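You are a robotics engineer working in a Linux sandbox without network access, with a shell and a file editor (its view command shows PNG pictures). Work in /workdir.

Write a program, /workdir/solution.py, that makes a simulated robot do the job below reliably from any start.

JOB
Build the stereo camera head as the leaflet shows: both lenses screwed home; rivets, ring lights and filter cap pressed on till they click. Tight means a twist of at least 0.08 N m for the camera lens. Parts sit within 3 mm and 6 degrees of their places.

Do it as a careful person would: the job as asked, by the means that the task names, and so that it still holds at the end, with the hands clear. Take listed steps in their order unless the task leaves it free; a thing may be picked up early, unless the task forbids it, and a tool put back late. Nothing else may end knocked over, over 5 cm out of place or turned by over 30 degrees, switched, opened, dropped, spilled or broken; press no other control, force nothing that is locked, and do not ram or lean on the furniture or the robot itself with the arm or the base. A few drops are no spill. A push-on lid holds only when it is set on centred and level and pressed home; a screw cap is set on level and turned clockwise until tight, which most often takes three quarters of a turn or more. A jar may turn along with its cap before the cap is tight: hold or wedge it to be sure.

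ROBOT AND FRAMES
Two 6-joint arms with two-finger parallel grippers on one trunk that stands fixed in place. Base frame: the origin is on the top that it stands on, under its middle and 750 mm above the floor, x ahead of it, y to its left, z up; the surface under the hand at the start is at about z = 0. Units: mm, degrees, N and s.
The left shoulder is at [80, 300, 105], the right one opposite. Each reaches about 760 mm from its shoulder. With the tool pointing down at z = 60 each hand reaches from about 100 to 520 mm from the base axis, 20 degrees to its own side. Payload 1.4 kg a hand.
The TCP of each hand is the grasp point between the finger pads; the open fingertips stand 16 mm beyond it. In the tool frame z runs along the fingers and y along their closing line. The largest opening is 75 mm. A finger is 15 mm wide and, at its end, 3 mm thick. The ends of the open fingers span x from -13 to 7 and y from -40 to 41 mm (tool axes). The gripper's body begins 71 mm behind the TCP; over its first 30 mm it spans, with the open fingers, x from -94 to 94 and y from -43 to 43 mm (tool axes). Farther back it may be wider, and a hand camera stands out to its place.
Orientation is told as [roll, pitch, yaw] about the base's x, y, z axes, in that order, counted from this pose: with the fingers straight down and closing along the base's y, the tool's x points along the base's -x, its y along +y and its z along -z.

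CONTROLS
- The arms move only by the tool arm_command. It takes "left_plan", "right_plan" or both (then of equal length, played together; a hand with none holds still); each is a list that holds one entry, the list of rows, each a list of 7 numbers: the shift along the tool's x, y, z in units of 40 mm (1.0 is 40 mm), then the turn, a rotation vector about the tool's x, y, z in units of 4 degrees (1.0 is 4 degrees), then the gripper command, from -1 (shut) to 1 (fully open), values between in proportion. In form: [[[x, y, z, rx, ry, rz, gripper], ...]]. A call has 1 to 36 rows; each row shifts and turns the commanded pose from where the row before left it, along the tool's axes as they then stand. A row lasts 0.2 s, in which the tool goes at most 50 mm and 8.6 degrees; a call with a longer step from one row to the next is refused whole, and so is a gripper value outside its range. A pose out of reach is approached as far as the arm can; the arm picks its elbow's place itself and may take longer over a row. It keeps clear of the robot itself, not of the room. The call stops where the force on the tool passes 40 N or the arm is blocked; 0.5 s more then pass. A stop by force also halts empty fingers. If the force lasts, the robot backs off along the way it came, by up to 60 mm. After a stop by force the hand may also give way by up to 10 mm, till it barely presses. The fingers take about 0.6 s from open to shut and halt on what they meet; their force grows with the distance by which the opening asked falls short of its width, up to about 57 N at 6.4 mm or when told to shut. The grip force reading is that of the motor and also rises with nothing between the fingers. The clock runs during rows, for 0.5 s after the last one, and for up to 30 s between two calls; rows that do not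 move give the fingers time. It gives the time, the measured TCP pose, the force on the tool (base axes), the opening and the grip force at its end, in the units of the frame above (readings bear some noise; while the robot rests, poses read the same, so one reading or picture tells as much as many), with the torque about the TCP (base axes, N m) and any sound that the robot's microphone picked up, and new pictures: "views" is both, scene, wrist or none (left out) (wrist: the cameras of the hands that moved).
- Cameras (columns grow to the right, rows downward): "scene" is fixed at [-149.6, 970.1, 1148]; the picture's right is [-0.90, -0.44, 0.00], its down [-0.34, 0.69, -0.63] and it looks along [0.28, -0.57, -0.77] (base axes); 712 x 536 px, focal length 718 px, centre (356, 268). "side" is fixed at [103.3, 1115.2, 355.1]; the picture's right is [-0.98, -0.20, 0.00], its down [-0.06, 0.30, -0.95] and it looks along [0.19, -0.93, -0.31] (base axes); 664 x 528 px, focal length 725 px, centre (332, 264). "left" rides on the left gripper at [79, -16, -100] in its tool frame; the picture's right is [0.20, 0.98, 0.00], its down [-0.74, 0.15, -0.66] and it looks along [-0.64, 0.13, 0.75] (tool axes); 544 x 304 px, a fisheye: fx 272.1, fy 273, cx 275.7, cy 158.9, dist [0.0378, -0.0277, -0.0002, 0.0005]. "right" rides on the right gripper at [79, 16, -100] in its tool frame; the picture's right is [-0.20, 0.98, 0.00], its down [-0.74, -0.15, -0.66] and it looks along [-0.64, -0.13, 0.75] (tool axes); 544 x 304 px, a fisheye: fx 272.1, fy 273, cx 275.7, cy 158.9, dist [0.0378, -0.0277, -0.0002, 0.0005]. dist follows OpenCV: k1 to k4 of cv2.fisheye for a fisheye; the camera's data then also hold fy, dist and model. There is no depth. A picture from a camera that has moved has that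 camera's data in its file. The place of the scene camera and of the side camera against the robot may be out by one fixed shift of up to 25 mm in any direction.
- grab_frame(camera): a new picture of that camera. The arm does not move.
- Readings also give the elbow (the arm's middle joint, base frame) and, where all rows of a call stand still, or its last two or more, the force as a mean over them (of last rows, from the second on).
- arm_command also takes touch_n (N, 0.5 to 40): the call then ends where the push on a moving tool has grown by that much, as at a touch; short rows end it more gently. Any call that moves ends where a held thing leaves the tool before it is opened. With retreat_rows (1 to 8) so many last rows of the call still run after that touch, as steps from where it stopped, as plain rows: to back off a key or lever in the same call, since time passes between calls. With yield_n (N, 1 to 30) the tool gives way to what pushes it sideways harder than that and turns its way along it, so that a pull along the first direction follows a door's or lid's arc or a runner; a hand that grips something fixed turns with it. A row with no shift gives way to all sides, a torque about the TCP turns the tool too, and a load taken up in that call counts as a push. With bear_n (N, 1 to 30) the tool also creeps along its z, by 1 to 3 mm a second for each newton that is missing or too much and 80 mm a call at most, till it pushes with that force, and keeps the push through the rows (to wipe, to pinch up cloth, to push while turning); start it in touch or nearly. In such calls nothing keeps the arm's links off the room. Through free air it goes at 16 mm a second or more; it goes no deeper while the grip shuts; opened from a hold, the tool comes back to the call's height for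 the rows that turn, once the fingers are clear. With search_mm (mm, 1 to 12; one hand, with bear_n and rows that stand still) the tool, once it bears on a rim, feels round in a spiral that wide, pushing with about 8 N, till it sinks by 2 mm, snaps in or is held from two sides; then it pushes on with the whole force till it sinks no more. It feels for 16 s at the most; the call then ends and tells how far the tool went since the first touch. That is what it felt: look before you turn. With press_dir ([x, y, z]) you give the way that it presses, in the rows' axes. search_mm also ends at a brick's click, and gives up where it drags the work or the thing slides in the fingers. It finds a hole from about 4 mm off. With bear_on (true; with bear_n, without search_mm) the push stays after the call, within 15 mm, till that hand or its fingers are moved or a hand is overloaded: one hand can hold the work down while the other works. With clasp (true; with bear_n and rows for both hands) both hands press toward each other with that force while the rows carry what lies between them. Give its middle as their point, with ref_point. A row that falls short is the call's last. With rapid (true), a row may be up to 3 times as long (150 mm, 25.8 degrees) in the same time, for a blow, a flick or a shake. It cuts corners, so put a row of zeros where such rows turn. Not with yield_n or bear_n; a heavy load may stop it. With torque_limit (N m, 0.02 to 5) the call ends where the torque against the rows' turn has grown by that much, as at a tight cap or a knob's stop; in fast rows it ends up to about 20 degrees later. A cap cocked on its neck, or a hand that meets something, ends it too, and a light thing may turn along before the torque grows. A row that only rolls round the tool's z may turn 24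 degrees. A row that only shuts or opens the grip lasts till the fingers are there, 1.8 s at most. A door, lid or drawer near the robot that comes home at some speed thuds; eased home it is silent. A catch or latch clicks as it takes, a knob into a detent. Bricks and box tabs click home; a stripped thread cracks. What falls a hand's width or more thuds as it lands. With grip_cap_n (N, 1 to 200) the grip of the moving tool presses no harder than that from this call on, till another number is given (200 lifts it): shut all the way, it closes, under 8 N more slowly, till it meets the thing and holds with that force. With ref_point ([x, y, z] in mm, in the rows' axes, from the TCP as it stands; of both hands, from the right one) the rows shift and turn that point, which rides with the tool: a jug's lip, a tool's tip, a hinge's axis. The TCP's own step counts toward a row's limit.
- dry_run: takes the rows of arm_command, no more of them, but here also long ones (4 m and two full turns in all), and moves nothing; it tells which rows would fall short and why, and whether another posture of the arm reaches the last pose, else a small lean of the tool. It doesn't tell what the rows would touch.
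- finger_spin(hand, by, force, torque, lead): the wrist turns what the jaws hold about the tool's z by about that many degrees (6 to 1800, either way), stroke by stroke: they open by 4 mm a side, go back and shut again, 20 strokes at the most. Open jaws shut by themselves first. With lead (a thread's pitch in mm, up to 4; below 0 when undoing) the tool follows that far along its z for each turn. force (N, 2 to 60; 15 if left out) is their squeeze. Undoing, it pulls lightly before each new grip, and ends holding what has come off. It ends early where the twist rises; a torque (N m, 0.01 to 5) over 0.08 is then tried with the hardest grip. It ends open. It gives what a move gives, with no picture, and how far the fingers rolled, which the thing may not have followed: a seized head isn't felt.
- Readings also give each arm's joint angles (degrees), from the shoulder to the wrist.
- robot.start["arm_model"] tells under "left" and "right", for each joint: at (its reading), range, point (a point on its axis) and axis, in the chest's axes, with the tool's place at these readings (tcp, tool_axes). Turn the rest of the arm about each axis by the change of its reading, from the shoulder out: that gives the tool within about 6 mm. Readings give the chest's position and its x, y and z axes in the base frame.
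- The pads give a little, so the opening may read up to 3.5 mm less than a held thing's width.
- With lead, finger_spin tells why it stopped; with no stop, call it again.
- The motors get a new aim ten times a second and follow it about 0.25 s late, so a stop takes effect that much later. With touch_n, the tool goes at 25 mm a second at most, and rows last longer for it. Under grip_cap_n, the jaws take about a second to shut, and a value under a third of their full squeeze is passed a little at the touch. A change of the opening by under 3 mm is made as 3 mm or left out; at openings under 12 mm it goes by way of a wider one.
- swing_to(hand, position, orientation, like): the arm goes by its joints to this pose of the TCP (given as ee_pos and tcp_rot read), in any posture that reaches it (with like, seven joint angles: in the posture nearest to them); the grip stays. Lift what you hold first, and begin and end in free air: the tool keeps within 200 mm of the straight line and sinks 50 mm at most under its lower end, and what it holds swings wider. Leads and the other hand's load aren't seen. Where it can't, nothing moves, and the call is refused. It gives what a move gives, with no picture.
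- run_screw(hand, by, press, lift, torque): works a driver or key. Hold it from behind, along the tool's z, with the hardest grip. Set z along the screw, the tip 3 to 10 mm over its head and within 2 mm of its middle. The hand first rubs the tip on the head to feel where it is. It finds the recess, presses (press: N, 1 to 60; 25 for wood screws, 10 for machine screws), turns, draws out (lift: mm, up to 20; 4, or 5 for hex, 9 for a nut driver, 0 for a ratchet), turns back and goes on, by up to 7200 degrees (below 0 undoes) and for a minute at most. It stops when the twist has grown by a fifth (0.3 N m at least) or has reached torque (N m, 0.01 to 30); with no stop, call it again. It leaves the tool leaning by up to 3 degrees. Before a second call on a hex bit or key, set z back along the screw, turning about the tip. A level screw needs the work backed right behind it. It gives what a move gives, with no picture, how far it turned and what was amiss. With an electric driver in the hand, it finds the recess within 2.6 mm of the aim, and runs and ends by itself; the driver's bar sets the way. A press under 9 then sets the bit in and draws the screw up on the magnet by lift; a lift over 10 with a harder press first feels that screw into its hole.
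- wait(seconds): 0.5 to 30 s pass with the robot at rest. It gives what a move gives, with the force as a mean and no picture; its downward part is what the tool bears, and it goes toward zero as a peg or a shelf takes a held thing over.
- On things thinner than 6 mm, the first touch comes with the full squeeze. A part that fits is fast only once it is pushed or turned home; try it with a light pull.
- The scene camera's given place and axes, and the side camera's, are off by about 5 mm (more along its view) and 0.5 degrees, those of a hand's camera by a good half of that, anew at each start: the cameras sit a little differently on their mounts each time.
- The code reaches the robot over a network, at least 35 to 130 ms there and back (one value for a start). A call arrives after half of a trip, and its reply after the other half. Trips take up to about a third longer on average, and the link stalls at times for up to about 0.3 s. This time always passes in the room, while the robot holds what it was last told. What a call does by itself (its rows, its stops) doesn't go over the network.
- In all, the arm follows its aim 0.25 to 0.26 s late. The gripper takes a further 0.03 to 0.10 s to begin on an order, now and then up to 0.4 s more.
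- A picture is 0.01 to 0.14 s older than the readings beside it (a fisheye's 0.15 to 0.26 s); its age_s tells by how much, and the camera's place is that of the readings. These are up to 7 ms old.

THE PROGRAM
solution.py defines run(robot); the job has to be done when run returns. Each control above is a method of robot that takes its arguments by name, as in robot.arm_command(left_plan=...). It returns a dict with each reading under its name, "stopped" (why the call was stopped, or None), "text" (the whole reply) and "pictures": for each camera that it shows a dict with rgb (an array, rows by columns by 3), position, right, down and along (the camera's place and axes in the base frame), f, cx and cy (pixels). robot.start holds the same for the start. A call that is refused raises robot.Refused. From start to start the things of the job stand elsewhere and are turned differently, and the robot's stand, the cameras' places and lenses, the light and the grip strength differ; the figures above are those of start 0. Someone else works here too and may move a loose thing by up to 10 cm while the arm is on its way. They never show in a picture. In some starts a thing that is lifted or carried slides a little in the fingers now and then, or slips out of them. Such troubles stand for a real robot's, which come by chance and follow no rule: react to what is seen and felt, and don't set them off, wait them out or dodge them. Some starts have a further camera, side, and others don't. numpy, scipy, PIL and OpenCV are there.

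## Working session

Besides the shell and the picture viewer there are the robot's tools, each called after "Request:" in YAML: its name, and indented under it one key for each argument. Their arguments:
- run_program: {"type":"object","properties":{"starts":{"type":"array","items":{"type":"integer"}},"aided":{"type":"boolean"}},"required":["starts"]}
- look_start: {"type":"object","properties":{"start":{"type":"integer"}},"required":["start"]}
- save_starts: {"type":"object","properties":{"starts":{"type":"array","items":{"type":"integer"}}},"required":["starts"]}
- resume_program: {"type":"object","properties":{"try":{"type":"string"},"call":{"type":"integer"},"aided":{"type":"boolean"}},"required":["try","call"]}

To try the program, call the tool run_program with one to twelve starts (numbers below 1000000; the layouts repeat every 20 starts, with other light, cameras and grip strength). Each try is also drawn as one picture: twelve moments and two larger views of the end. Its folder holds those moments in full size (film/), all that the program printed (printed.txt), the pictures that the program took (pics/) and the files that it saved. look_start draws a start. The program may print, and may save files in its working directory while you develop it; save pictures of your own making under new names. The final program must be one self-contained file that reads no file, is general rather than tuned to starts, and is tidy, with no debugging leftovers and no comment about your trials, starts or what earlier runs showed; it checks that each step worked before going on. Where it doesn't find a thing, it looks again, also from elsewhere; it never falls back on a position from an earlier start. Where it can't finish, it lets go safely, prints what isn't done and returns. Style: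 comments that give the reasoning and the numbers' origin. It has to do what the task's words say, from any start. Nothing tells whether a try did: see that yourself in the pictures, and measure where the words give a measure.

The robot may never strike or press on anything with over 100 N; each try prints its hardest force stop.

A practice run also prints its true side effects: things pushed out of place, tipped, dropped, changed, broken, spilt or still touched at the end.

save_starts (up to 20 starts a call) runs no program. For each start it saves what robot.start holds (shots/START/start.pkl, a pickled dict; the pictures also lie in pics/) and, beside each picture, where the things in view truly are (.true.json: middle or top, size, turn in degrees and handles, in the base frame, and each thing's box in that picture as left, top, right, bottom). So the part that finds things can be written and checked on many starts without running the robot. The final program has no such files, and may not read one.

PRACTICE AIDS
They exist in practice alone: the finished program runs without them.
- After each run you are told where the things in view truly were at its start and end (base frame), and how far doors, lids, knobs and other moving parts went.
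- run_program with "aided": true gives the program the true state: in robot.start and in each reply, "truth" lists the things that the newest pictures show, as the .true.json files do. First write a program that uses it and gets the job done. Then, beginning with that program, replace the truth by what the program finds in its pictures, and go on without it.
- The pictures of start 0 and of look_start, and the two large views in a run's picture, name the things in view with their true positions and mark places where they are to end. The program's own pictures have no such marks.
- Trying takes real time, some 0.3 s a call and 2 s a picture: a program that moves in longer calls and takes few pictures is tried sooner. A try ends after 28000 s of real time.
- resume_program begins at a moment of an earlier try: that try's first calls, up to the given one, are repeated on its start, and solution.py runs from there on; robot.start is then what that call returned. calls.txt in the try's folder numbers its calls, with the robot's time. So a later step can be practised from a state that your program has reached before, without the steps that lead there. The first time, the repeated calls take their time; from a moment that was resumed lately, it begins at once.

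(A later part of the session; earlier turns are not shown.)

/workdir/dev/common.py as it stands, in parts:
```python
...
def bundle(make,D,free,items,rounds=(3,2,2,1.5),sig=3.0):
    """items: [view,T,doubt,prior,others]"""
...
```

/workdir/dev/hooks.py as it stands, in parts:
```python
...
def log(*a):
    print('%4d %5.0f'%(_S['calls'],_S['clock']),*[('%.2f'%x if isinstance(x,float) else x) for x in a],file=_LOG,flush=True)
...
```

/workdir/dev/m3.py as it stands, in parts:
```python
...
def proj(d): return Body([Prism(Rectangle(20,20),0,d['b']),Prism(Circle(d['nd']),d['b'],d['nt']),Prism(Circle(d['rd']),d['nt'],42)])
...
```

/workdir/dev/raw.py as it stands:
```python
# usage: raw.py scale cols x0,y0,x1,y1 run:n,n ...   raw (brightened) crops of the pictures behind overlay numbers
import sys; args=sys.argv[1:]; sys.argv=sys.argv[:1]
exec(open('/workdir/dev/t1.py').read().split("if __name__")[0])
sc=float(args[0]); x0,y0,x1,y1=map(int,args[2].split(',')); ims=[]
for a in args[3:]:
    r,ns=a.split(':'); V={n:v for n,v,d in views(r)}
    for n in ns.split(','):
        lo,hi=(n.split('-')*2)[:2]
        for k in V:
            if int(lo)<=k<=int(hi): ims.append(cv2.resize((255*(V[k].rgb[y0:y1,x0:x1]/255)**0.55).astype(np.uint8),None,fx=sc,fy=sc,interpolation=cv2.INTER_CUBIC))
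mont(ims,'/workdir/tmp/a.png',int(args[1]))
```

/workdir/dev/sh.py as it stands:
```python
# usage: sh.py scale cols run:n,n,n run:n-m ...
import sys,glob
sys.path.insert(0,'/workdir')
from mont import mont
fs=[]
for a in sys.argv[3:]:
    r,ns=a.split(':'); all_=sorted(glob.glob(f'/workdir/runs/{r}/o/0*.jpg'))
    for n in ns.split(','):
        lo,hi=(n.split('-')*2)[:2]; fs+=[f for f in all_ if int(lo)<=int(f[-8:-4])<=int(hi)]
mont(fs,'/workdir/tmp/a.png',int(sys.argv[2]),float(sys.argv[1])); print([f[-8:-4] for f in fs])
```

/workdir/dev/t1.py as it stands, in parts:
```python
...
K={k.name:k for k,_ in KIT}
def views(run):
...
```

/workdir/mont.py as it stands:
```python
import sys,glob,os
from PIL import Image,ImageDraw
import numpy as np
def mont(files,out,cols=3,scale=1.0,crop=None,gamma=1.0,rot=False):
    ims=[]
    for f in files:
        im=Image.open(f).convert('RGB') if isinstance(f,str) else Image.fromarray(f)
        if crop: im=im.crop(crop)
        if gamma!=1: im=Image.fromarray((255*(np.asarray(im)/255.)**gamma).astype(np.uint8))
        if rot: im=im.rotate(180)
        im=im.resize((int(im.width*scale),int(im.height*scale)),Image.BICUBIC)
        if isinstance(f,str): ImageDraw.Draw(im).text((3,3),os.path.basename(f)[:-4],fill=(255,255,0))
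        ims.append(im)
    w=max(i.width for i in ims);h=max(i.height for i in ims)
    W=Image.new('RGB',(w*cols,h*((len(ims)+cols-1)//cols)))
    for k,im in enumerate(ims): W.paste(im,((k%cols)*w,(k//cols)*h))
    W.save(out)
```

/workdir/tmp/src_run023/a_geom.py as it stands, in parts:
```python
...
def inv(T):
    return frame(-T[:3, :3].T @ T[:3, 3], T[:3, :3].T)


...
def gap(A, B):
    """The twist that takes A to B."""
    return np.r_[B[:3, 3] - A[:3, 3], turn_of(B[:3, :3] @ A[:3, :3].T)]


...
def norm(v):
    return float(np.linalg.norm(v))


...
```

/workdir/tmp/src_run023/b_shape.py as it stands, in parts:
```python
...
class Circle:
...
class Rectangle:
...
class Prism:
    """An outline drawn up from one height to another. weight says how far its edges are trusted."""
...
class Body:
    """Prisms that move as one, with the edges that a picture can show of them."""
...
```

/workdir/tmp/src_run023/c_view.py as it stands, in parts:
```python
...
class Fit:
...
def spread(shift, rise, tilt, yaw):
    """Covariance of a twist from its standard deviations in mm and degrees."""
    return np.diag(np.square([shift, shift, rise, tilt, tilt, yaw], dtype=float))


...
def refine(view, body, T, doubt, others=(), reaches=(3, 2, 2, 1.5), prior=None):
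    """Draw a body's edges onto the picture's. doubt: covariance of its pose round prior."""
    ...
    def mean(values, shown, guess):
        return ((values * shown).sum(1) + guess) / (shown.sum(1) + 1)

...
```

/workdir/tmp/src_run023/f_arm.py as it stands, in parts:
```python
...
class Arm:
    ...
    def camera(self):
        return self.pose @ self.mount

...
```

```bash
cd /workdir && F() { grep -v -E ' share |head pan' runs/023_start$1/log.txt | awk -v a=$2 -v b=$3 '$1>=a && $1<=b' | cut -c1-170; }; F 22 425 442; echo; F 23 530 545; echo; F 26 422 436; echo; F 23 668 762
```

```text
 427   696 hover 0.35 [ 0.47  0.46  1.79  0.14 -0.01  0.12]
 428   699 dipped [-0.44 -0.9  -4.1  -1.18  0.48 -0.28] [0.15, -0.36, -0.1]
 429   700 sunk 36.50 [-0.39  0.44  7.18  0.09  0.12 -0.28] level 36.97 [0.25, 1.32, 0.22]
 430   702 sunk 30.30 [-0.06 -0.46  2.76  0.18  0.08 -0.08] level 32.56 [-0.83, 0.25, 0.5]
 431   702 seen [-0.3  -0.53  2.69  0.31  0.07 -0.28]
 432   704 bear 8 [-0.27 -0.39  0.81 -0.14  0.05 -0.17] [-0.34, -0.68, 6.66]
 433   706 bear 12 [-0.   -0.65  0.42 -0.23  0.1  -0.27] [-0.94, -1.3, 12.01]
 434   708   !! arm_command  heard: snap
 434   708 bear 16 [-0.81 -0.38 -0.67 -0.32  0.14  0.03] [-1.53, -2.05, 14.65]
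 435   709   !! arm_command  heard: pop
 436   711   !! arm_command  heard: snap
 438   712 PLACED rivet True [-0.41 -0.02 -0.1   0.12 -0.21  0.  ] 29.70
 440   712 TRUTH camera housing [ 0.  0. 21.] [0.0, 42.0] 0 -150.00
 440   712 TRUTH dot projector [ 0.9 -0.5 39. ] [18.0, 60.0] 0 120.00
 440   712 TRUTH face plate [ 0.  0. 52.] [42.0, 62.0] 0 30.00
 440   712 TRUTH sensor board [50.1 -1.2 28. ] [26.0, 29.0] 0 -150.00
 440   712 TRUTH lens mount [50.6 -0.3 42. ] [29.0, 55.0] 0 -150.00
 440   712 TRUTH sensor board [-49.7  -0.2  28. ] [26.0, 29.0] 0 -151.00
 440   712 TRUTH lens mount [-49.2   0.7  42. ] [29.0, 55.0] 0 -150.00
 440   712 TRUTH push rivet [ 90.8 -32.8  44. ] [30.0, 59.0] 0 -64.00
 440   712 TRUTH push rivet [-89.4  33.1  44. ] [30.0, 59.0] 0 -49.00
 440   712 TRUTH push rivet [91.1 31.7 44. ] [30.0, 59.0] 0 -48.00
 440   712 TRUTH push rivet [-90.2 -32.2  44. ] [30.0, 59.0] 0 -34.00
 440   712 STATE before 10 wall 1020.21 cpu 41.78
 440   712 grasp lens 46.87 0 80.00 0.25

 530   858 hover 1.17 [ 0.32  1.35  0.95 -0.17  0.08  0.04]
 531   861 dipped [ 0.34  0.89 -2.9  -0.73  0.38 -0.07] [-0.47, -0.16, -0.17]
 532   862 sunk 36.50 [-0.44  0.27  6.37  0.04  0.04 -0.26] level 36.17 [0.33, 1.03, 0.12]
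 533   864 sunk 30.30 [-0.19 -0.39  2.48  0.16  0.24 -0.16] level 32.28 [-0.44, 0.14, 0.46]
 534   864 seen [-0.45 -0.29  2.42  0.24  0.24 -0.32]
 535   866 bear 8 [-0.17  0.07  0.85  0.01  0.07 -0.21] [-1.4, -0.33, 6.08]
 536   868 bear 12 [-0.56  0.26 -0.04  0.01  0.08 -0.01] [-0.99, 0.67, 11.93]
 537   870 bear 16 [-0.28  0.03 -0.93  0.    0.08  0.09] [-1.75, -0.25, 15.93]
 538   872   !! arm_command  heard: snap
 538   872 bear 20 [-0.34 -0.12 -1.23 -0.08  0.2   0.09] [-2.32, -0.55, 20.66]
 539   873   !! arm_command  heard: pop
 540   875   !! arm_command  heard: snap
 542   876 PLACED rivet True [-0.46 -0.15 -0.14  0.22 -0.23  0.  ] 29.66
 544   876 TRUTH camera housing [ 0. -0. 21.] [0.0, 42.0] 0 -159.00
 544   876 TRUTH dot projector [-0.4 -0.9 39. ] [18.0, 60.0] 0 -158.00
 544   876 TRUTH face plate [-0.9  0.4 52. ] [42.0, 62.0] 0 -159.00
 544   876 TRUTH sensor board [50.3 -0.  28. ] [26.0, 29.0] 0 -159.00
 544   876 TRUTH lens mount [-50.3   0.   42. ] [29.0, 55.0] 0 -159.00
 544   876 TRUTH sensor board [-49.4  -0.3  28. ] [26.0, 29.0] 0 -159.00
 544   876 TRUTH lens mount [49.4  0.3 42. ] [29.0, 55.0] 0 -159.00
 544   876 TRUTH push rivet [ 90.3 -32.5  44. ] [30.0, 59.0] 0 -19.00
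 544   876 TRUTH push rivet [-90.3  32.5  44. ] [30.0, 59.0] 0 -33.00
 544   876 TRUTH push rivet [90.7 32.7 44. ] [30.0, 59.0] 0 -15.00
 544   876 TRUTH push rivet [-90.7 -32.7  44. ] [30.0, 59.0] 0 0.00
 544   876 STATE before 10 wall 1206.60 cpu 53.00
 544   876 grasp lens 23.34 0 -60.00 0.48

 422   692 hover 0.34 [ 0.    0.47  1.61 -0.3   0.06  0.34]
 423   694 dipped [-1.04  0.05 -2.25 -0.58  0.71 -0.09] [-1.15, -0.82, -0.67]
 424   696 sunk 36.50 [-0.13 -0.    6.48 -0.1   0.23 -0.46] level 36.28 [0.23, 0.85, -0.17]
 425   697 sunk 30.30 [ 0.14  0.08  1.45  0.13  0.02 -0.25] level 31.25 [1.12, 1.34, 1.48]
 426   697 seen [-0.19 -0.44  1.03  0.03  0.31 -0.47]
 427   700 bear 8 [-0.3   0.67 -0.06  0.    0.22 -0.37] [0.52, 0.73, 7.96]
 428   701 bear 12 [-0.82  1.18 -0.56  0.    0.22 -0.26] [0.53, 0.92, 12.94]
 429   703   !! arm_command  heard: snap
 429   703 bear 16 [-0.66  0.87 -1.47  0.03  0.31 -0.27] [-1.14, 0.17, 16.19]
 430   705   !! arm_command  heard: pop
 431   706   !! arm_command  heard: snap
 433   708 PLACED rivet True [-0.31 -0.18 -0.1   0.13 -0.2   0.  ] 29.70
 433   708 STATE before 9 wall 1059.21 cpu 43.14
 433   708 grasp rivet 2.70 0 40.00 0.31

 671  1181 stroke 910 0.03 22.00 25.60 19.40 -0.90
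 676  1196 stroke 1075 0.03 22.00 25.80 19.20 -1.93
 681  1212   !! arm_command stopped in row 23 (right hand): the held thing left the tool; the commanded pose is now the measured one stopped in row 23 (right hand): the h
 681  1212 stroke 1240 -0.02 22.00 0.00 39.40 -3.68
 686  1226   !! arm_command stopped in row 14 (right hand): the held thing left the tool; the commanded pose is now the measured one stopped in row 14 (right hand): the h
 686  1226 stroke 1405 -0.04 26.00 0.00 39.50 -3.05
 691  1240   !! arm_command stopped in row 12 (right hand): the held thing left the tool; the commanded pose is now the measured one stopped in row 12 (right hand): the h
 691  1240 stroke 1570 -0.01 30.00 0.00 39.60 0.05
 696  1255   !! arm_command stopped in row 13 (right hand): the held thing left the tool; the commanded pose is now the measured one stopped in row 13 (right hand): the h
 696  1255 stroke 1735 0.02 34.00 1.50 0.20 -0.70
 701  1271   !! arm_command stopped in row 13 (right hand): the held thing left the tool; the commanded pose is now the measured one stopped in row 13 (right hand): the h
 701  1271 stroke 1900 -0.01 36 0.00 39.10 -0.56
 706  1286   !! arm_command stopped in row 13 (right hand): the held thing left the tool; the commanded pose is now the measured one stopped in row 13 (right hand): the h
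 706  1286 stroke 2065 0.02 36 0.00 39.00 -1.46
 711  1304   !! arm_command stopped in row 25 (right hand): the held thing left the tool; the commanded pose is now the measured one stopped in row 25 (right hand): the h
 711  1304 stroke 2230 0.01 36 0.00 39.30 -2.91
 718  1317 PLACED lens True [-0.26 -1.25  2.55 -0.19 -0.07 -0.  ] 51.65
 718  1317 SETBACK the lens doesn't sit right
 721  1320 grasp lens 1.04 0 65.56 0.59
 729  1333 at grasp [-0.45 -0.38 -0.17  0.15 -0.03  0.09]
 730  1335 gripped 25.40 50.90
 732  1340 stroke 85 0.25 22.00 25.80 22.10 -1.27
 737  1355 stroke 250 0.21 22.00 25.80 19.30 -1.75
 742  1371 stroke 415 0.22 22.00 25.80 18.40 -2.15
 747  1386 stroke 580 0.18 22.00 25.80 19.30 -2.05
 752  1402 stroke 745 0.22 22.00 25.80 18.90 -2.00
 757  1418   !! arm_command stopped in row 25 (right hand): the held thing left the tool; the commanded pose is now the measured one stopped in row 25 (right hand): the h
 757  1418 stroke 910 -0.01 22.00 0.00 39.60 -0.62
 762  1434 stroke 1075 0.20 22.00 25.80 19.10 -1.77
```

```bash
cd /workdir && for s in 20 22 23 24 25 26 27; do echo "== $s"; grep -E 'stroke|PLACED lens T' runs/023_start$s/log.txt | awk '/stroke/{printf "%s:%s(%s,%s) ", $4,$5,$7,$9} /PLACED/{print ""; print "   ",$0}' ; done | cut -c1-420
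```

```text
== 20
80:0.04(25.70,-1.00) 245:0.01(26.00,-2.99) 410:0.02(25.90,-2.97) 575:0.04(25.70,-3.68) 740:0.06(25.90,-3.96) 905:0.03(25.90,-4.74) 1070:0.12(25.70,-5.45) 1235:0.35(25.70,-6.42) 1265:0.33(25.70,-3.55) 
     501   867 PLACED lens True [-0.16 -0.37  0.02  0.05  0.12 -0.  ] 49.12
75:0.03(25.70,-1.01) 240:0.05(25.70,0.74) 405:0.08(25.70,0.25) 570:0.07(25.60,-0.64) 735:0.01(25.70,0.53) 900:0.03(25.70,-0.07) 1065:0.09(25.70,0.25) 1230:0.29(25.60,-0.33) 1260:0.30(25.50,-1.02) 
     575  1042 PLACED lens True [ 0.21  0.15 -0.11  0.2  -0.23  0.01] 48.99
== 22
75:0.01(25.80,-1.00) 240:0.04(26.00,-1.62) 405:0.02(26.00,-2.31) 570:0.01(26.00,-1.80) 735:0.02(25.80,-1.30) 900:0.07(25.80,-1.94) 1065:0.08(25.80,-2.13) 1230:0.26(25.80,-1.74) 1260:0.25(25.50,-0.29) 
     506   867 PLACED lens True [-0.04 -0.06 -0.05  0.02  0.14 -0.  ] 49.05
85:0.03(25.80,-0.61) 250:-0.01(26.00,-0.01) 415:0.02(25.90,-0.63) 580:0.07(25.80,-0.44) 745:0.04(25.90,-0.63) 910:0.03(26.00,-1.74) 1075:0.10(25.80,-1.37) 1240:0.03(22.50,-0.85) 1405:0.43(25.80,-1.24) 1435:0.43(25.80,-1.09) 
     586  1059 PLACED lens True [ 0.01 -0.24 -0.01  0.04  0.28 -0.  ] 49.09
== 23
80:0.02(25.60,-0.88) 245:0.04(25.60,1.31) 410:0.01(25.80,0.09) 575:0.02(25.60,0.58) 740:0.01(25.60,0.59) 905:0.04(25.80,0.86) 1070:0.06(25.60,1.34) 1235:0.35(25.60,-0.33) 1265:0.38(25.60,-0.90) 
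     618  1056 PLACED lens True [-0.35  0.09 -0.09 -0.04 -0.11  0.  ] 49.01
85:0.06(25.80,-0.63) 250:0.03(25.80,-0.36) 415:0.01(25.80,-0.97) 580:0.05(26.00,-0.39) 745:0.00(25.80,-2.69) 910:0.03(25.60,-0.90) 1075:0.03(25.80,-1.93) 1240:-0.02(0.00,-3.68) 1405:-0.04(0.00,-3.05) 1570:-0.01(0.00,0.05) 1735:0.02(1.50,-0.70) 1900:-0.01(0.00,-0.56) 2065:0.02(0.00,-1.46) 2230:0.01(0.00,-2.91) 
     718  1317 PLACED lens True [-0.26 -1.25  2.55 -0.19 -0.07 -0.  ] 51.65
85:0.25(25.80,-1.27) 250:0.21(25.80,-1.75) 415:0.22(25.80,-2.15) 580:0.18(25.80,-2.05) 745:0.22(25.80,-2.00) 910:-0.01(0.00,-0.62) 1075:0.20(25.80,-1.77) 1240:0.18(25.80,-1.77) 1270:0.17(25.80,-2.40) 
     776  1462 PLACED lens True [-0.33 -0.49 -0.    0.33 -0.09  0.  ] 49.10
== 24
80:0.03(25.80,-0.51) 245:0.00(25.80,-0.48) 410:0.03(25.80,-0.49) 575:0.07(25.80,-1.18) 740:0.05(25.80,-0.89) 905:0.01(25.80,-0.69) 1070:0.10(25.80,-0.28) 1235:0.29(25.60,-0.68) 1265:0.26(25.60,-0.75) 
     488   841 PLACED lens True [ 0.49 -0.04 -0.12 -0.06  0.05  0.  ] 48.98
75:0.05(25.60,-0.65) 240:0.04(26.00,-0.93) 405:0.02(25.80,-0.94) 570:0.02(25.80,-1.31) 735:0.03(25.80,-0.45) 900:0.04(25.80,-1.55) 1065:0.06(25.80,-1.73) 1230:0.20(25.80,-3.63) 1260:0.24(25.80,-1.89) 
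     556  1001 PLACED lens True [ 0.18  0.35 -0.01 -0.2   0.08  0.  ] 49.09
== 25
75:-0.02(25.80,-1.10) 240:0.02(26.00,-3.81) 405:0.01(26.00,-3.14) 570:0.03(26.00,-3.13) 735:0.00(26.00,-3.15) 900:0.03(25.80,-2.50) 1065:0.04(25.80,-4.39) 1230:0.14(25.80,-5.64) 1395:0.02(0.00,-6.18) 1560:0.26(25.50,-2.13) 1590:0.23(25.80,-1.25) 
     497   892 PLACED lens True [-0.3   0.1  -0.11  0.14  0.1  -0.  ] 48.99
80:0.04(25.80,-0.44) 245:0.04(26.00,0.74) 410:0.03(26.00,0.61) 575:0.00(25.80,1.59) 740:-0.01(25.80,1.71) 905:0.02(25.80,1.62) 1070:0.05(25.80,2.52) 1235:0.30(25.80,2.13) 1265:0.27(25.80,1.50) 
     573  1070 PLACED lens True [ 0.45  0.37 -0.16 -0.07  0.12 -0.  ] 48.94
== 26
85:0.02(25.70,-0.86) 250:0.01(26.00,-0.00) 415:0.02(25.90,-0.55) 580:0.02(25.70,-0.18) 745:0.02(25.80,0.25) 910:0.04(25.90,0.40) 1075:0.08(25.60,0.69) 1240:0.00(20.00,0.72) 1405:0.32(25.90,-2.93) 1435:0.32(25.90,-3.02) 
     542   940 PLACED lens True [-0.33  0.54 -0.2   0.06 -0.14  0.  ] 48.90
90:0.02(25.70,-0.52) 255:0.03(26.00,-0.09) 420:0.03(25.90,0.75) 585:0.01(25.60,-0.01) 750:0.00(25.80,-0.64) 915:0.06(25.90,0.57) 1080:0.15(25.80,-0.99) 1110:0.23(25.80,-1.77) 
     611  1099 PLACED lens True [-0.11  0.44 -0.13  0.02  0.13 -0.  ] 48.97
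== 27
80:0.04(25.70,-1.15) 245:0.04(26.00,-2.79) 410:0.04(26.00,-2.62) 575:0.01(25.70,-3.73) 740:0.04(26.00,-3.63) 905:0.02(26.00,-4.09) 1070:0.07(25.70,-4.20) 1235:0.34(26.00,-5.09) 1265:0.35(25.70,-1.63) 
     529   902 PLACED lens True [-0.32  0.3  -0.11  0.13  0.15 -0.  ] 48.99
80:0.05(25.70,-0.60) 245:0.04(26.00,-1.40) 410:0.01(26.00,-1.00) 575:0.02(26.00,-0.43) 740:0.03(26.00,-1.21) 905:-0.01(26.00,-0.34) 1070:0.13(25.70,-0.88) 1235:0.38(25.70,-0.95) 1265:0.35(26.00,1.20) 
     595  1059 PLACED lens True [ 0.06 -0.29 -0.05  0.08 -0.05  0.  ] 49.05
```

```bash
cd /workdir && cat > dev/stat.py <<'E'
# usage: stat.py runprefix : per step number of hovers, dips, wiggles, time
import sys,glob,re,collections
for pre in sys.argv[1:]:
  for r in sorted(glob.glob(f'/workdir/runs/{pre}*')):
    out=[]; c=collections.Counter(); t0=0
    for l in open(r+'/log.txt'):
        w=l.split()
        if len(w)<3 or not w[0].isdigit(): continue
        if w[2] in('hover','dipped','wiggle','bear','SETBACK'): c[w[2]]+=1
        if w[2]=='PLACED':
            out.append('%s%d/%d%s%s'%(l.split('PLACED ')[1].split(' True')[0].split(' False')[0].split(' None')[0].split()[-1][:2],c['hover'],c['dipped'],'w%d'%c['wiggle'] if c['wiggle'] else '','b%d'%c['bear'] if c['bear'] else '')); c.clear()
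    print(r.split('/')[-1],' '.join(out))
E
python dev/stat.py 023
```

```text
023_start20 bo2/1 bo2/1 mo2/1 mo2/1 pr9/6 pl1/1w1 ri3/2w10b2 ri3/1b3 ri2/1b3 ri2/1b3 le2/1 le3/1 ca2/1b2 li1/1b4 li3/1b4
023_start21 bo3/1 bo2/1 mo3/1 mo3/1 pr2/1 pl2/1 ri5/2b3 ri1/1w5b3
023_start22 bo2/1 bo3/1 mo2/1 mo3/1 pr3/1 pl3/1 ri3/1w10b2 ri4/2w8b3 ri3/1b3 ri2/1b3 le2/1 le3/1 ca3/1b2 li3/2b4 li1/1b4
023_start23 bo2/1 bo3/1 mo3/1 mo8/4 pr2/1 pl3/2w10 ri9/3b3 ri4/2w3b3 ri3/1b2 ri3/1b4 le3/1 le2/1 le0/0 ca3/1b1 li1/1b4 li3/1b4
023_start24 bo2/1 bo2/1 mo2/1 mo2/1 pr1/1 pl5/2w14 ri2/1b3 ri1/1b2 ri3/1b3 ri5/2w1b2 le1/1 le2/1 ca2/1b5 li5/3b4 li2/1b4
023_start25 bo2/1 bo2/1 mo2/1 mo3/2 pr4/2 pl1/1w7 ri2/1b3 ri3/1b3 ri2/1b3 ri2/1b3 le3/1 le3/1 ca1/1b3 li1/1b4 li2/1b4
023_start26 bo1/1 bo5/2 mo2/1 mo4/3 pr3/1 pl5/2w5 ri3/1w6b3 ri3/1w5b4 ri2/1b3 ri1/1b3 le3/1 le2/1 ca1/1b2 li1/1b4 li1/1b4
023_start27 bo1/1 bo3/2 mo2/1 mo2/1 pr5/4 pl2/1w3 ri3/1b3 ri2/1w5b3 ri3/1b2 ri3/1b3 le6/2 le1/1 ca3/1b2 li2/1b5 li2/2w1b5
023_start28 bo1/1 bo2/1 mo3/1 mo2/1 pr11/7
023_start29 bo2/2 bo2/1
```

```bash
cd /workdir && for s in 20 27 25; do echo == $s; awk '/grasp dot projector/{p=1} p{print} /PLACED dot/{p=0}' runs/023_start$s/log.txt | grep -v -E '      \. (sens|lens)|housing share|head pan|mount share|board share|plate share' | cut -c1-130; done | head -120
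```

```text
== 20
 197   318 grasp dot projector 11.02 0 84.40 0.68
 200   326     dot projector share 0.69 n 94 tint 0.62 0.96 [-1.29  1.34 -0.44  0.19  0.05  1.17]
 202   328     dot projector share 0.61 n 94 tint 0.69 0.95 [ 0.09  0.53  0.23 -0.2   0.18  0.74]
 205   333     dot projector share 0.55 n 94 tint 0.69 0.95 [-1.02 -0.15  0.57 -0.19 -0.11  0.62]
 205   333 at grasp [-0.15 -0.41  0.57 -0.11 -0.15  0.33]
 206   335 gripped 19.00 57.20
 208   336     dot projector share 0.68 n 51 tint 0.60 0.67 [ 0.35  0.05 -0.33 -0.53 -0.17  0.42]
 208   336 in hand [ 0.12 -0.02 26.29] 0.82
 208   336 seat cost 19.04 -31.98
 211   344     dot projector share 0.65 n 50 tint 0.63 0.62 [-0.02  0.11 -0.06  0.04  0.22 -0.5 ]
 211   344 STATE over 4 wall 439.39 cpu 20.43
 213   347     dot projector share 0.52 n 50 tint 0.58 0.60 [ 0.05 -0.04 -0.27 -0.11  0.16 -0.14]
 213   347 hover 1.76 [-1.49 -0.97  2.18  0.    0.19 -0.43]
 215   351     dot projector share 0.60 n 50 tint 0.60 0.65 [ 0.01 -0.05 -0.27  0.03  0.17  0.08]
 215   351 hover 0.49 [ 0.22 -0.05  2.71  0.09  0.11 -0.28]
 216   353 dipped [-0.13  0.52 -0.27  0.66  0.44  0.02] [-0.78, 1.37, 2.79]
 220   361     dot projector share 0.60 n 51 tint 0.59 0.66 [ 0.06 -0.03 -0.24  0.17  0.03  0.  ]
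 220   361 hover 0.34 [-0.07 -0.21  2.    0.05  0.   -0.11]
 221   363 dipped [-0.82  0.2  -0.28  0.25  0.11 -0.11] [-0.68, 1.02, 3.0]
 225   371     dot projector share 0.53 n 50 tint 0.60 0.69 [ 0.09 -0.05 -0.23 -0.    0.   -0.13]
 225   371 hover 0.29 [ 0.12 -0.4   0.9   0.03  0.15 -0.15]
 226   373 dipped [-0.15  0.27 -0.29  0.14  0.31 -0.05] [0.2, -0.17, 1.88]
 230   381     dot projector share 0.60 n 51 tint 0.60 0.61 [ 0.03 -0.03 -0.18  0.05  0.17  0.05]
 230   381 hover 0.74 [ 0.89 -0.6   2.52 -0.03  0.32  0.2 ]
 234   389     dot projector share 0.60 n 51 tint 0.60 0.66 [ 0.03 -0.12 -0.2   0.05  0.02  0.01]
 234   389 hover 0.52 [0.04 0.94 0.19 0.14 0.19 0.05]
 237   395     dot projector share 0.60 n 51 tint 0.62 0.71 [ 0.13 -0.07 -0.25 -0.07  0.   -0.02]
 237   395 hover 0.37 [0.36 0.55 1.4  0.09 0.02 0.05]
 238   397 dipped [ 0.14  0.71 -0.53  0.14  0.47  0.16] [0.18, -0.44, 1.4]
 242   405     dot projector share 0.62 n 51 tint 0.61 0.69 [ 0.04 -0.02 -0.22  0.04  0.08 -0.01]
 242   405 hover 0.40 [-0.51 -0.85  2.93 -0.04 -0.06 -0.4 ]
 243   407 dipped [-0.64  0.03 -0.56  0.51  0.41 -0.09] [-0.35, 0.8, 2.02]
 247   415     dot projector share 0.60 n 51 tint 0.61 0.61 [ 0.01 -0.03 -0.01  0.01 -0.02  0.05]
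 247   415 hover 0.34 [ 0.29 -0.11  1.1   0.22 -0.12 -0.13]
 248   417 dipped [ 0.63  0.63 -3.18  0.67  0.19 -0.03] [-0.33, 0.36, -0.26]
 249   419 sunk 16.80 [ 0.5  -0.22 -0.54 -0.06  0.18  0.28] level 17.77 [0.9, -1.57, 0.35]
 250   419     dot projector share 0.55 n 39 tint 0.60 0.34 [ 0.1  -0.04  0.01 -0.19 -0.08 -0.2 ]
 250   419 seen [ 0.9   0.02 -0.76 -0.15  0.19  0.31]
 254   424     dot projector share 0.59 n 84 tint 0.69 0.91 [ 0.49  0.17 -0.42  0.51  0.11  1.4 ]
 254   424 PLACED dot projector True [ 0.33 -0.16 -0.06  0.19 -0.15  1.17] 18.24
== 27
 212   333 grasp dot projector 14.62 0 89.33 0.74
 215   340     dot projector share 0.69 n 94 tint 0.61 0.96 [-0.75  0.91 -0.02  0.14  0.    0.72]
 217   342     dot projector share 0.59 n 92 tint 0.68 0.95 [-0.21  0.02  0.81 -0.35 -0.19  0.48]
 220   348     dot projector share 0.54 n 92 tint 0.65 0.93 [-0.61 -0.23  1.83 -0.16 -0.5   0.41]
 220   348 at grasp [ 0.82  0.51  2.78 -0.07  0.2   0.02]
 222   350     dot projector share 0.56 n 92 tint 0.69 0.93 [-0.08 -0.26  0.87 -0.14 -0.41  0.37]
 222   350 at grasp [ 0.35  0.57 -0.46 -0.26 -0.14  0.14]
 223   352 gripped 18.90 52.50
 225   354     dot projector share 0.67 n 49 tint 0.61 0.76 [-0.32 -0.12 -0.17 -0.79 -0.78 -0.27]
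 225   354 in hand [-0.44 -0.19 26.94] 0.76
 225   354 seat cost 15.88 -102.94
 229   366     dot projector share 0.52 n 49 tint 0.61 0.69 [ 0.03  0.05 -0.02  0.42  0.12  0.07]
 229   366 STATE over 4 wall 481.90 cpu 21.92
 233   374     dot projector share 0.56 n 49 tint 0.61 0.74 [-0.    0.02 -0.09  0.26 -0.04  0.19]
 233   374 hover 1.44 [ 0.3  -1.74  1.8  -0.18 -0.24 -0.05]
 235   377     dot projector share 0.59 n 49 tint 0.66 0.76 [-0.01 -0.05 -0.22  0.36  0.15  0.12]
 235   377 hover 0.36 [ 0.31 -0.64  1.56  0.41  0.22  0.19]
 236   380 dipped [-0.46  0.2  -0.36  1.23  0.63  0.16] [-0.69, 1.09, -0.02]
 238   382     dot projector share 0.54 n 49 tint 0.65 0.69 [ 0.04 -0.07 -0.21  0.27  0.09 -0.05]
 238   382 hover 0.35 [-0.24 -0.34  1.6   0.16 -0.   -0.34]
 239   385 dipped [-0.21  0.65 -0.15  0.86  0.32 -0.07] [-0.74, 0.98, 1.68]
 241   387     dot projector share 0.54 n 49 tint 0.63 0.76 [-0.01 -0.   -0.13  0.22  0.04 -0.02]
 241   387 hover 0.48 [ 0.66 -0.69  2.29  0.06 -0.07  0.22]
 242   389 dipped [ 0.46  0.16 -0.33  0.88  0.34  0.38] [-0.49, 1.22, 0.23]
 245   395     dot projector share 0.57 n 49 tint 0.66 0.69 [ 0.   -0.06 -0.13  0.15  0.09 -0.03]
 245   395 hover 0.54 [ 0.69 -0.23  1.66  0.06  0.13 -0.02]
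 246   397 dipped [ 0.25 -0.22 -2.09  0.77  0.45  0.15] [-0.32, 0.39, -0.35]
 247   399 sunk 16.80 [ 0.48 -1.21 -0.11 -0.4  -0.08  0.21] level 18.19 [0.58, -1.68, 1.16]
 248   399     dot projector share 0.50 n 38 tint 0.73 0.72 [-0.04 -0.04  0.27 -0.05  0.83 -0.14]
 248   399 seen [ 0.18 -0.53 -0.31 -0.23  0.6   0.21]
 252   404     dot projector share 0.57 n 82 tint 0.77 0.91 [-0.25 -0.29 -0.03  0.48  0.73 -0.08]
 252   404 PLACED dot projector True [-0.27  0.16  0.03  0.41 -0.17 -0.06] 18.33
== 25
 193   311 grasp dot projector 11.80 0 85.40 0.63
 196   319     dot projector share 0.63 n 94 tint 0.60 0.96 [-1.57  2.2  -0.05  0.16  0.37  1.05]
 198   321     dot projector share 0.60 n 94 tint 0.69 0.95 [ 0.11  0.64 -0.33 -0.01 -0.    0.36]
 200   324     dot projector share 0.54 n 92 tint 0.68 0.95 [-1.25 -0.37  0.27 -0.2  -0.12  0.43]
 200   324 at grasp [-0.01 -1.11 -0.51  0.22 -0.15  0.14]
 201   325 gripped 19.00 50.50
 203   327     dot projector share 0.63 n 50 tint 0.57 0.81 [ 0.65 -0.36 -0.36 -0.54 -0.31  0.05]
 203   327 in hand [ 0.27 -0.18 27.51] 0.33
 203   327 seat cost 18.80 -108.28
 207   339     dot projector share 0.50 n 50 tint 0.62 0.72 [-0.04  0.05 -0.09  0.48 -0.1  -0.17]
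 207   339 STATE over 4 wall 441.85 cpu 20.33
 211   347     dot projector share 0.53 n 50 tint 0.66 0.72 [-0.12  0.1  -0.05  0.39 -0.03  0.11]
 211   347 hover 0.77 [ 0.6  -0.72  1.01  0.16 -0.09 -0.17]
 215   356     dot projector share 0.54 n 51 tint 0.64 0.81 [-0.01  0.05 -0.1   0.29  0.1  -0.2 ]
 215   356 hover 1.39 [-0.41  1.1   0.91  0.26  0.05 -0.17]
 219   364     dot projector share 0.57 n 50 tint 0.66 0.81 [-0.03  0.   -0.01  0.18  0.21 -0.09]
 219   364 hover 1.52 [-1.23 -0.03  2.69 -0.22  0.18 -0.07]
 220   366 dipped [-1.59  0.23  0.58  0.63  0.54  0.01] [-0.87, 0.71, 1.77]
 223   372     dot projector share 0.52 n 49 tint 0.72 0.83 [ 0.04 -0.01 -0.01  0.15  0.09 -0.06]
 223   372 hover 0.31 [-0.14 -0.22  1.72  0.03  0.02  0.02]
 224   374 dipped [-0.42  0.53 -3.37  1.01  0.44  0.1 ] [-0.52, 1.2, -0.66]
 225   376 sunk 16.80 [ 0.18 -0.48  0.24 -0.14  0.11  0.22] level 18.54 [-0.02, -1.92, 2.41]
 226   376     dot projector share 0.49 n 41 tint 0.73 0.68 [ 0.06 -0.08  0.23 -0.08  0.64 -0.12]
 226   376 seen [-0.28 -0.68  0.42 -0.06  0.59  0.13]
 230   381     dot projector share 0.60 n 84 tint 0.73 0.92 [-0.3  -0.68  0.11  0.61  0.16  0.79]
 230   381 PLACED dot projector True [-0.63  0.08  0.12  0.17 -0.3   0.68] 18.42
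```

```bash
cd /workdir && python dev/zo.py 4 3 235,85,335,235 023_start20:205,208,215 023_start27:222,235,252 && cp tmp/a.png tmp/b.png && python dev/raw.py 4 3 235,85,335,235 023_start20:205,208,215 023_start27:222,235,252
```

```text
(no output)
```

View /workdir/tmp/b.png

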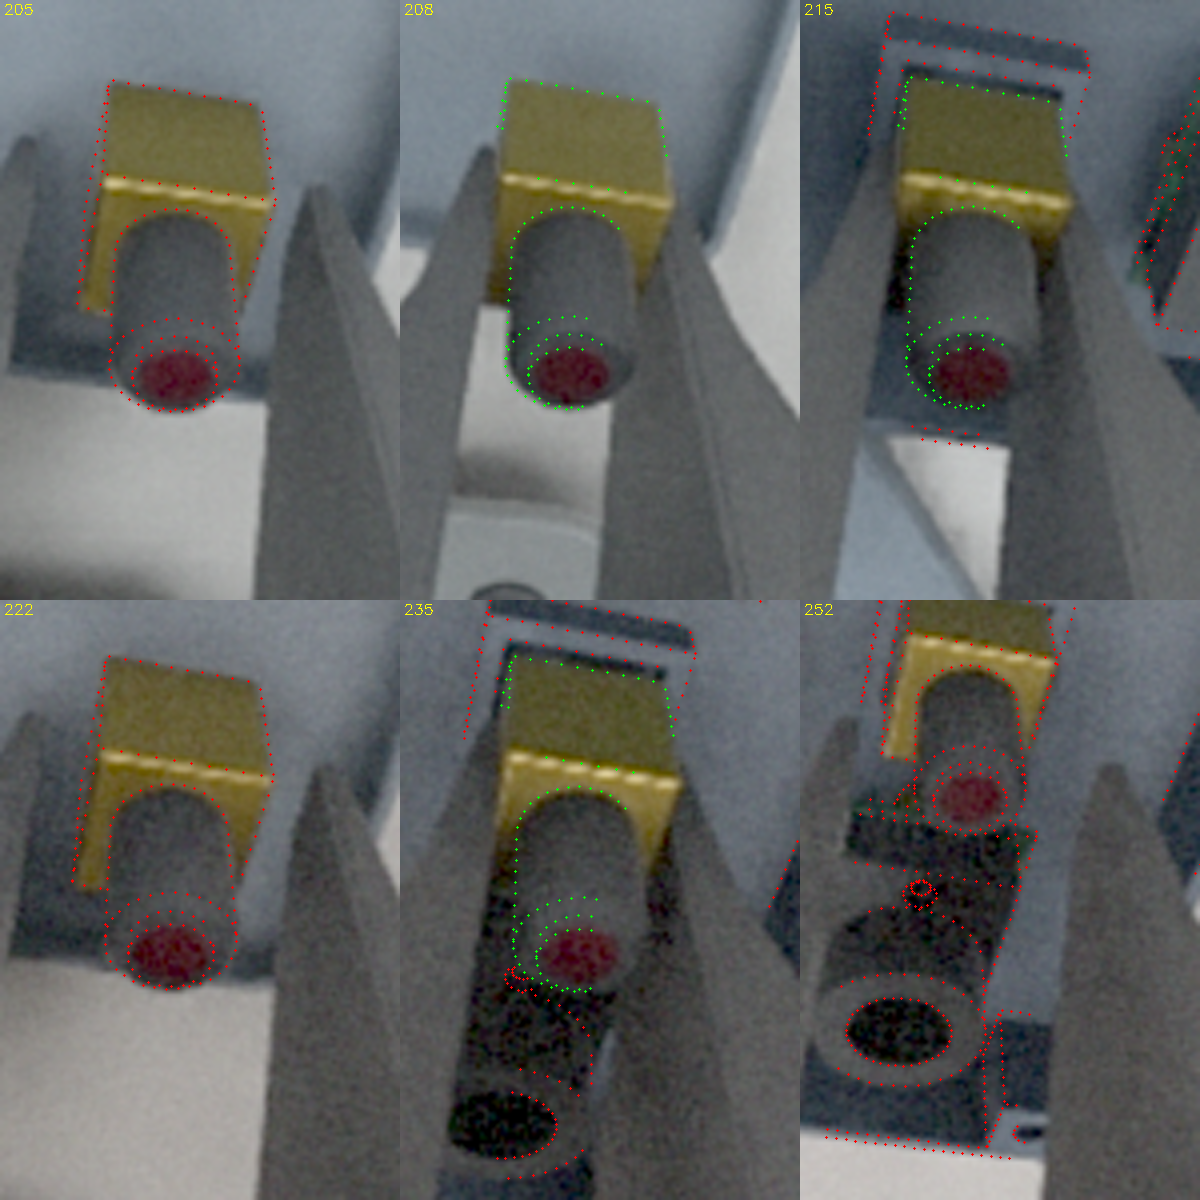

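```bash
cd /workdir && cat > dev/m5.py <<'E'
import sys; sys.argv=sys.argv[:1]
exec(open('/workdir/dev/t1.py').read().split("if __name__")[0])
items=[]
for s in range(20,29):
    k=0; kh=0
    for n,v,d in views(f'023_start{s}'):
        P=[t for t in d['things'] if t[0]=='dot projector' and t[3]]
        if not P or (s==28 and n>241): continue
        _,T,held,_=P[0]
        if norm(T[:3,3]-v.camera[:3,3])>230: continue
        if held:
            kh+=1
            if kh>2: continue
        others=[(K[a].body,Q) for a,Q,_,_ in d['things'] if Q is not T and norm(Q[:3,3]-T[:3,3])<160]
        items.append([v,T,spread(1,0.5,0.5,2),T,others]); k+=1
print(len(items)); pickle.dump([(i[0].rgb.astype(np.uint8),i[0].f,i[0].c,i[0].dist,i[0].camera,i[0].blind,i[1]) for i in items],open('/tmp/proj.pkl','wb'))
def make0(D): return Body([Prism(Rectangle(D['W'],D['W']),0,D['H']),Prism(Circle(D['D']),D['H'],D['Z']),Prism(Circle(D['R']),D['Z'],D['T'])])
def make1(D): return Body([Prism(Rectangle(D['W'],D['W']),0,D['H']-1),Prism(Rectangle(D['W'],D['W']),D['H']-1,D['H'],weight=0.15),Prism(Circle(D['D']),D['H'],D['Z']-1),Prism(Circle(D['D']),D['Z']-1,D['Z'],weight=D['w']),Prism(Circle(D['R']),D['Z'],D['T']-0.1,weight=0),Prism(Circle(D['R']),D['T']-0.1,D['T'])])
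for make,D in ((make0,dict(W=20,H=21.3,D=13.7,Z=40,R=8.8,T=42)),(make1,dict(W=20,H=22,D=14,Z=40.5,R=8,T=42,w=0.3))):
    it=[list(i) for i in items]
    B=make(D); print('share',np.mean([refine(i[0],B,i[1],i[2],i[4]).share for i in it]))
    D=bundle(make,D,list('WHDZRT'),it,rounds=(2,1.5,1.5))
    G=np.array([np.r_[(inv(i[0].camera)[:3,:3]@gap(i[3],i[1])[:3]),gap(i[3],i[1])[3:]] for i in it]); print(G.mean(0),G.std(0))
E
time python dev/m5.py
```

```text
122
share 0.571299412422151
W=19.55(0.02) H=22.13(0.04) D=13.86(0.02) Z=40.15(0.05) R=7.84(0.02) T=42.68(0.05) share 0.64
[-0.02 -0.25 -0.07  0.22  0.12  0.61] [0.15 0.11 0.19 0.21 0.22 0.82]
share 0.6608723214965636
W=19.47(0.02) H=22.64(0.06) D=13.89(0.02) Z=40.25(0.06) R=7.79(0.02) T=42.46(0.05) share 0.70
[-0.05 -0.24 -0.11  0.1   0.18  0.7 ] [0.19 0.13 0.15 0.19 0.21 0.84]
real	0m20.503s
user	0m19.418s
sys	0m0.430s
```

```bash
cd /workdir && cat > dev/m6.py <<'E'
import sys; args=sys.argv[1:]; sys.argv=sys.argv[:1]
exec(open('/workdir/dev/t1.py').read().split("if __name__")[0])
V=[(s,n,v,d) for s in (20,22,23,24,25,26,27) for n,v,d in views(f'023_start{s}')]
def collect(name,maxn=110,far=230,seated=None):
    items=[]
    for s,n,v,d in V:
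        H=[t[1] for t in d['things'] if t[0]=='housing']
        for nm,T,held,asked in d['things']:
            if nm!=name or not asked or norm(T[:3,3]-v.camera[:3,3])>far: continue
            if name in('rivet','lens') and not held: continue
            others=[(K[a].body,Q) for a,Q,_,_ in d['things'] if Q is not T and norm(Q[:3,3]-T[:3,3])<160]
            items.append([v,T,spread(1,0.5,0.5,2 if K[name].period else 0.01),T,others,held])
    return [items[i] for i in np.random.default_rng(0).permutation(len(items))[:maxn]]
def go(name,make,D,free=None,**kw):
    it=collect(name,**kw); held=np.array([i.pop() for i in it]); print('==',name,len(it),held.sum(),D)
    B=make(D); print('share',np.mean([refine(i[0],B,i[1],i[2],i[4]).share for i in it]))
    D=bundle(make,D,free or list(D),it,rounds=(2,1.5,1.5))
    G=np.array([np.r_[(inv(i[0].camera)[:3,:3]@gap(i[3],i[1])[:3]),gap(i[3],i[1])[3:]] for i in it])
    for m in (held,~held):
        if m.any(): print(G[m].mean(0),G[m].std(0))
P,R,C=Prism,Rectangle,Circle
def holes(D): return [C(D['h'],x*D['p'],0) for x in (1,-1)]
go('dot projector',lambda D:Body([P(R(D['W'],D['W']),0,D['H']-1),P(R(D['W'],D['W']),D['H']-1,D['H'],weight=0.15),P(C(D['D']),D['H'],D['Z']),P(C(D['R']),D['Z'],D['T'])]),dict(W=19.5,H=22.5,D=13.9,Z=40.2,R=7.8,T=42.5))
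go('sensor board',lambda D:Body([P(R(D['L'],D['W']),0,D['T'],holes(D)),P(R(D['a'],D['b']),D['T'],D['T']+0.15)]),dict(L=44,W=36,T=2.45,h=5.2,p=16.5,a=10,b=8))
go('lens mount',lambda D:Body([P(R(D['L'],D['W']),0,D['B'],holes(D)+[C(D['i'])]),P(C(D['o']),D['B'],D['H'],[C(D['i'])])]),dict(L=42,W=30,B=11.7,h=5.2,p=16.5,i=16.4,o=27,H=26))
go('face plate',lambda D:Body([P(R(D['L'],D['W']),0,D['T'],[C(D['l'],D['X'],0),C(D['l'],-D['X'],0),C(D['m'])]+[C(D['r'],a*D['x'],b*D['y']) for a in(1,-1) for b in(1,-1)])]+[P(R(D['a'],D['b'],0,y*D['c']),D['T'],D['H']) for y in(1,-1)]),dict(L=200,W=86,T=3.5,l=28.4,X=50,m=15.3,r=7.15,x=90.6,y=32.5,a=44,b=5.6,c=40.1,H=19.1),maxn=60,far=300)
go('rivet',lambda D:Body([P(C(D['D']),D['S'],D['H']),P(C(D['d']),D['f'],D['S'])]),dict(D=14.8,S=16,H=29,d=6,f=0.3))
go('lens',lambda D:Body([P(C(D['D']),D['t'],D['k']),P(C(D['E']),D['k'],D['H']-0.2),P(C(D['G']),D['H']-0.2,D['H']),P(C(D['d']),0,D['t'])]),dict(D=26.3,t=7,k=27.3,E=23.5,H=32,G=18.4,d=16))
go('filter cap',lambda D:Body([P(C(D['D']),0,D['H'])]),dict(D=22.5,H=14.7))
go('ring light',lambda D:Body([P(C(D['D']),0,D['H'],[C(D['i'])])]),dict(D=48,H=11.8,i=28.5))
E
time python dev/m6.py
```

```text
== dot projector 110 44 {'W': 19.5, 'H': 22.5, 'D': 13.9, 'Z': 40.2, 'R': 7.8, 'T': 42.5}
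share 0.6061225542311994
W=19.54(0.02) H=22.60(0.06) D=13.95(0.02) Z=39.89(0.05) R=7.81(0.02) T=42.16(0.05) share 0.61
[ 0.04 -0.35 -0.14 -0.18 -0.06  0.34] [0.11 0.13 0.13 0.17 0.15 0.32]
[-0.04 -0.2  -0.13  0.06  0.19  0.87] [0.2  0.13 0.2  0.13 0.2  0.95]
== sensor board 110 48 {'L': 44, 'W': 36, 'T': 2.45, 'h': 5.2, 'p': 16.5, 'a': 10, 'b': 8}
share 0.6964763072340272
L=43.98(0.03) W=35.95(0.03) T=2.60(0.02) h=5.17(0.02) p=16.54(0.02) a=9.98(0.02) b=7.98(0.03) share 0.70
[-0.01 -0.04  0.   -0.03 -0.02 -0.02] [0.02 0.03 0.09 0.06 0.06 0.06]
[-0.   -0.05 -0.08 -0.01  0.01 -0.08] [0.06 0.08 0.21 0.08 0.1  0.16]
== lens mount 110 41 {'L': 42, 'W': 30, 'B': 11.7, 'h': 5.2, 'p': 16.5, 'i': 16.4, 'o': 27, 'H': 26}
share 0.6807950140104003
L=42.02(0.03) W=30.11(0.03) B=11.45(0.03) h=5.28(0.03) p=16.60(0.02) i=16.50(0.02) o=27.17(0.02) H=25.87(0.04) share 0.69
[0.   0.06 0.04 0.03 0.08 0.07] [0.03 0.05 0.11 0.09 0.07 0.08]
[-0.01  0.05  0.07 -0.02  0.04 -0.02] [0.1  0.11 0.18 0.11 0.13 0.13]
== face plate 60 13 {'L': 200, 'W': 86, 'T': 3.5, 'l': 28.4, 'X': 50, 'm': 15.3, 'r': 7.15, 'x': 90.6, 'y': 32.5, 'a': 44, 'b': 5.6, 'c': 40.1, 'H': 19.1}
share 0.809646069023069
L=199.81(0.12) W=85.86(0.05) T=3.68(0.02) l=28.45(0.02) X=49.99(0.03) m=15.45(0.03) r=6.95(0.04) x=90.53(0.06) y=32.50(0.03) a=43.40(0.04) b=5.42(0.02) c=40.05(0.02) H=19.35(0.03) share 0.81
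[ 0.05 -0.09  0.1  -0.05  0.   -0.01] [0.04 0.04 0.13 0.08 0.12 0.03]
[-0.05 -0.12 -0.08 -0.    0.01 -0.02] [0.24 0.12 0.19 0.1  0.15 0.12]
== rivet 110 110 {'D': 14.8, 'S': 16, 'H': 29, 'd': 6, 'f': 0.3}
share 0.8195223338762865
D=14.75(0.04) S=15.82(0.16) H=28.88(0.15) d=5.78(0.05) f=0.24(0.19) share 0.82
[ 0.    0.    0.01 -0.   -0.03  0.  ] [0.08 0.05 0.09 0.09 0.08 0.  ]
== lens 78 78 {'D': 26.3, 't': 7, 'k': 27.3, 'E': 23.5, 'H': 32, 'G': 18.4, 'd': 16}
share 0.7329227269221797
D=25.78(0.08) t=6.36(0.20) k=26.85(0.17) E=22.99(0.04) H=32.06(0.15) G=18.62(0.04) d=16.00(3.00) share 0.77
[-0.07  0.01  0.02 -0.03  0.03  0.  ] [0.06 0.04 0.14 0.11 0.09 0.  ]
== filter cap 110 33 {'D': 22.5, 'H': 14.7}
share 0.8264100494678229
D=22.60(0.03) H=14.66(0.04) share 0.83
[ 0.01  0.02 -0.01  0.03 -0.04 -0.  ] [0.04 0.02 0.1  0.05 0.05 0.  ]
[-0.03 -0.05 -0.04  0.    0.03 -0.  ] [0.09 0.12 0.12 0.1  0.08 0.  ]
== ring light 110 39 {'D': 48, 'H': 11.8, 'i': 28.5}
share 0.8428829324307169
D=47.94(0.03) H=11.90(0.02) i=28.44(0.02) share 0.84
[-0.   -0.04 -0.04  0.04 -0.03  0.  ] [0.02 0.02 0.05 0.06 0.06 0.  ]
[-0.   -0.06 -0.06 -0.03  0.1  -0.  ] [0.06 0.05 0.17 0.09 0.09 0.  ]
real	0m42.843s
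user	0m39.936s
sys	0m3.013s
```

```bash
cd /workdir && python dev/sh.py 0.45 3 023_start21:35-52,385-397; awk '$1>=35 && $1<=52' runs/023_start21/log.txt | grep rivet | cut -c1-120
```

```text
['0037', '0040', '0043', '0046', '0049', '0052', '0385', '0388', '0391', '0394', '0397']
  37    56     rivet share 0.87 n 33 tint 0.94 0.97 [-0.01 -0.19  0.68 -0.12  0.23 -0.04]
  37    56 FOUND rivet [ 209.1  -150.3     6.06] 0.00 0.08
  37    56     rivet share 0.86 n 19 tint 0.77 0.95 [ 1.43  0.99  0.27 -0.1   0.07 -0.02]
  37    56 FOUND rivet [ 208.6  -201.1     6.03] 0.00 0.05
  40    60     rivet share 0.92 n 33 tint 0.91 0.97 [ 1.14 -0.01  0.69 -0.18  0.27  0.19]
```

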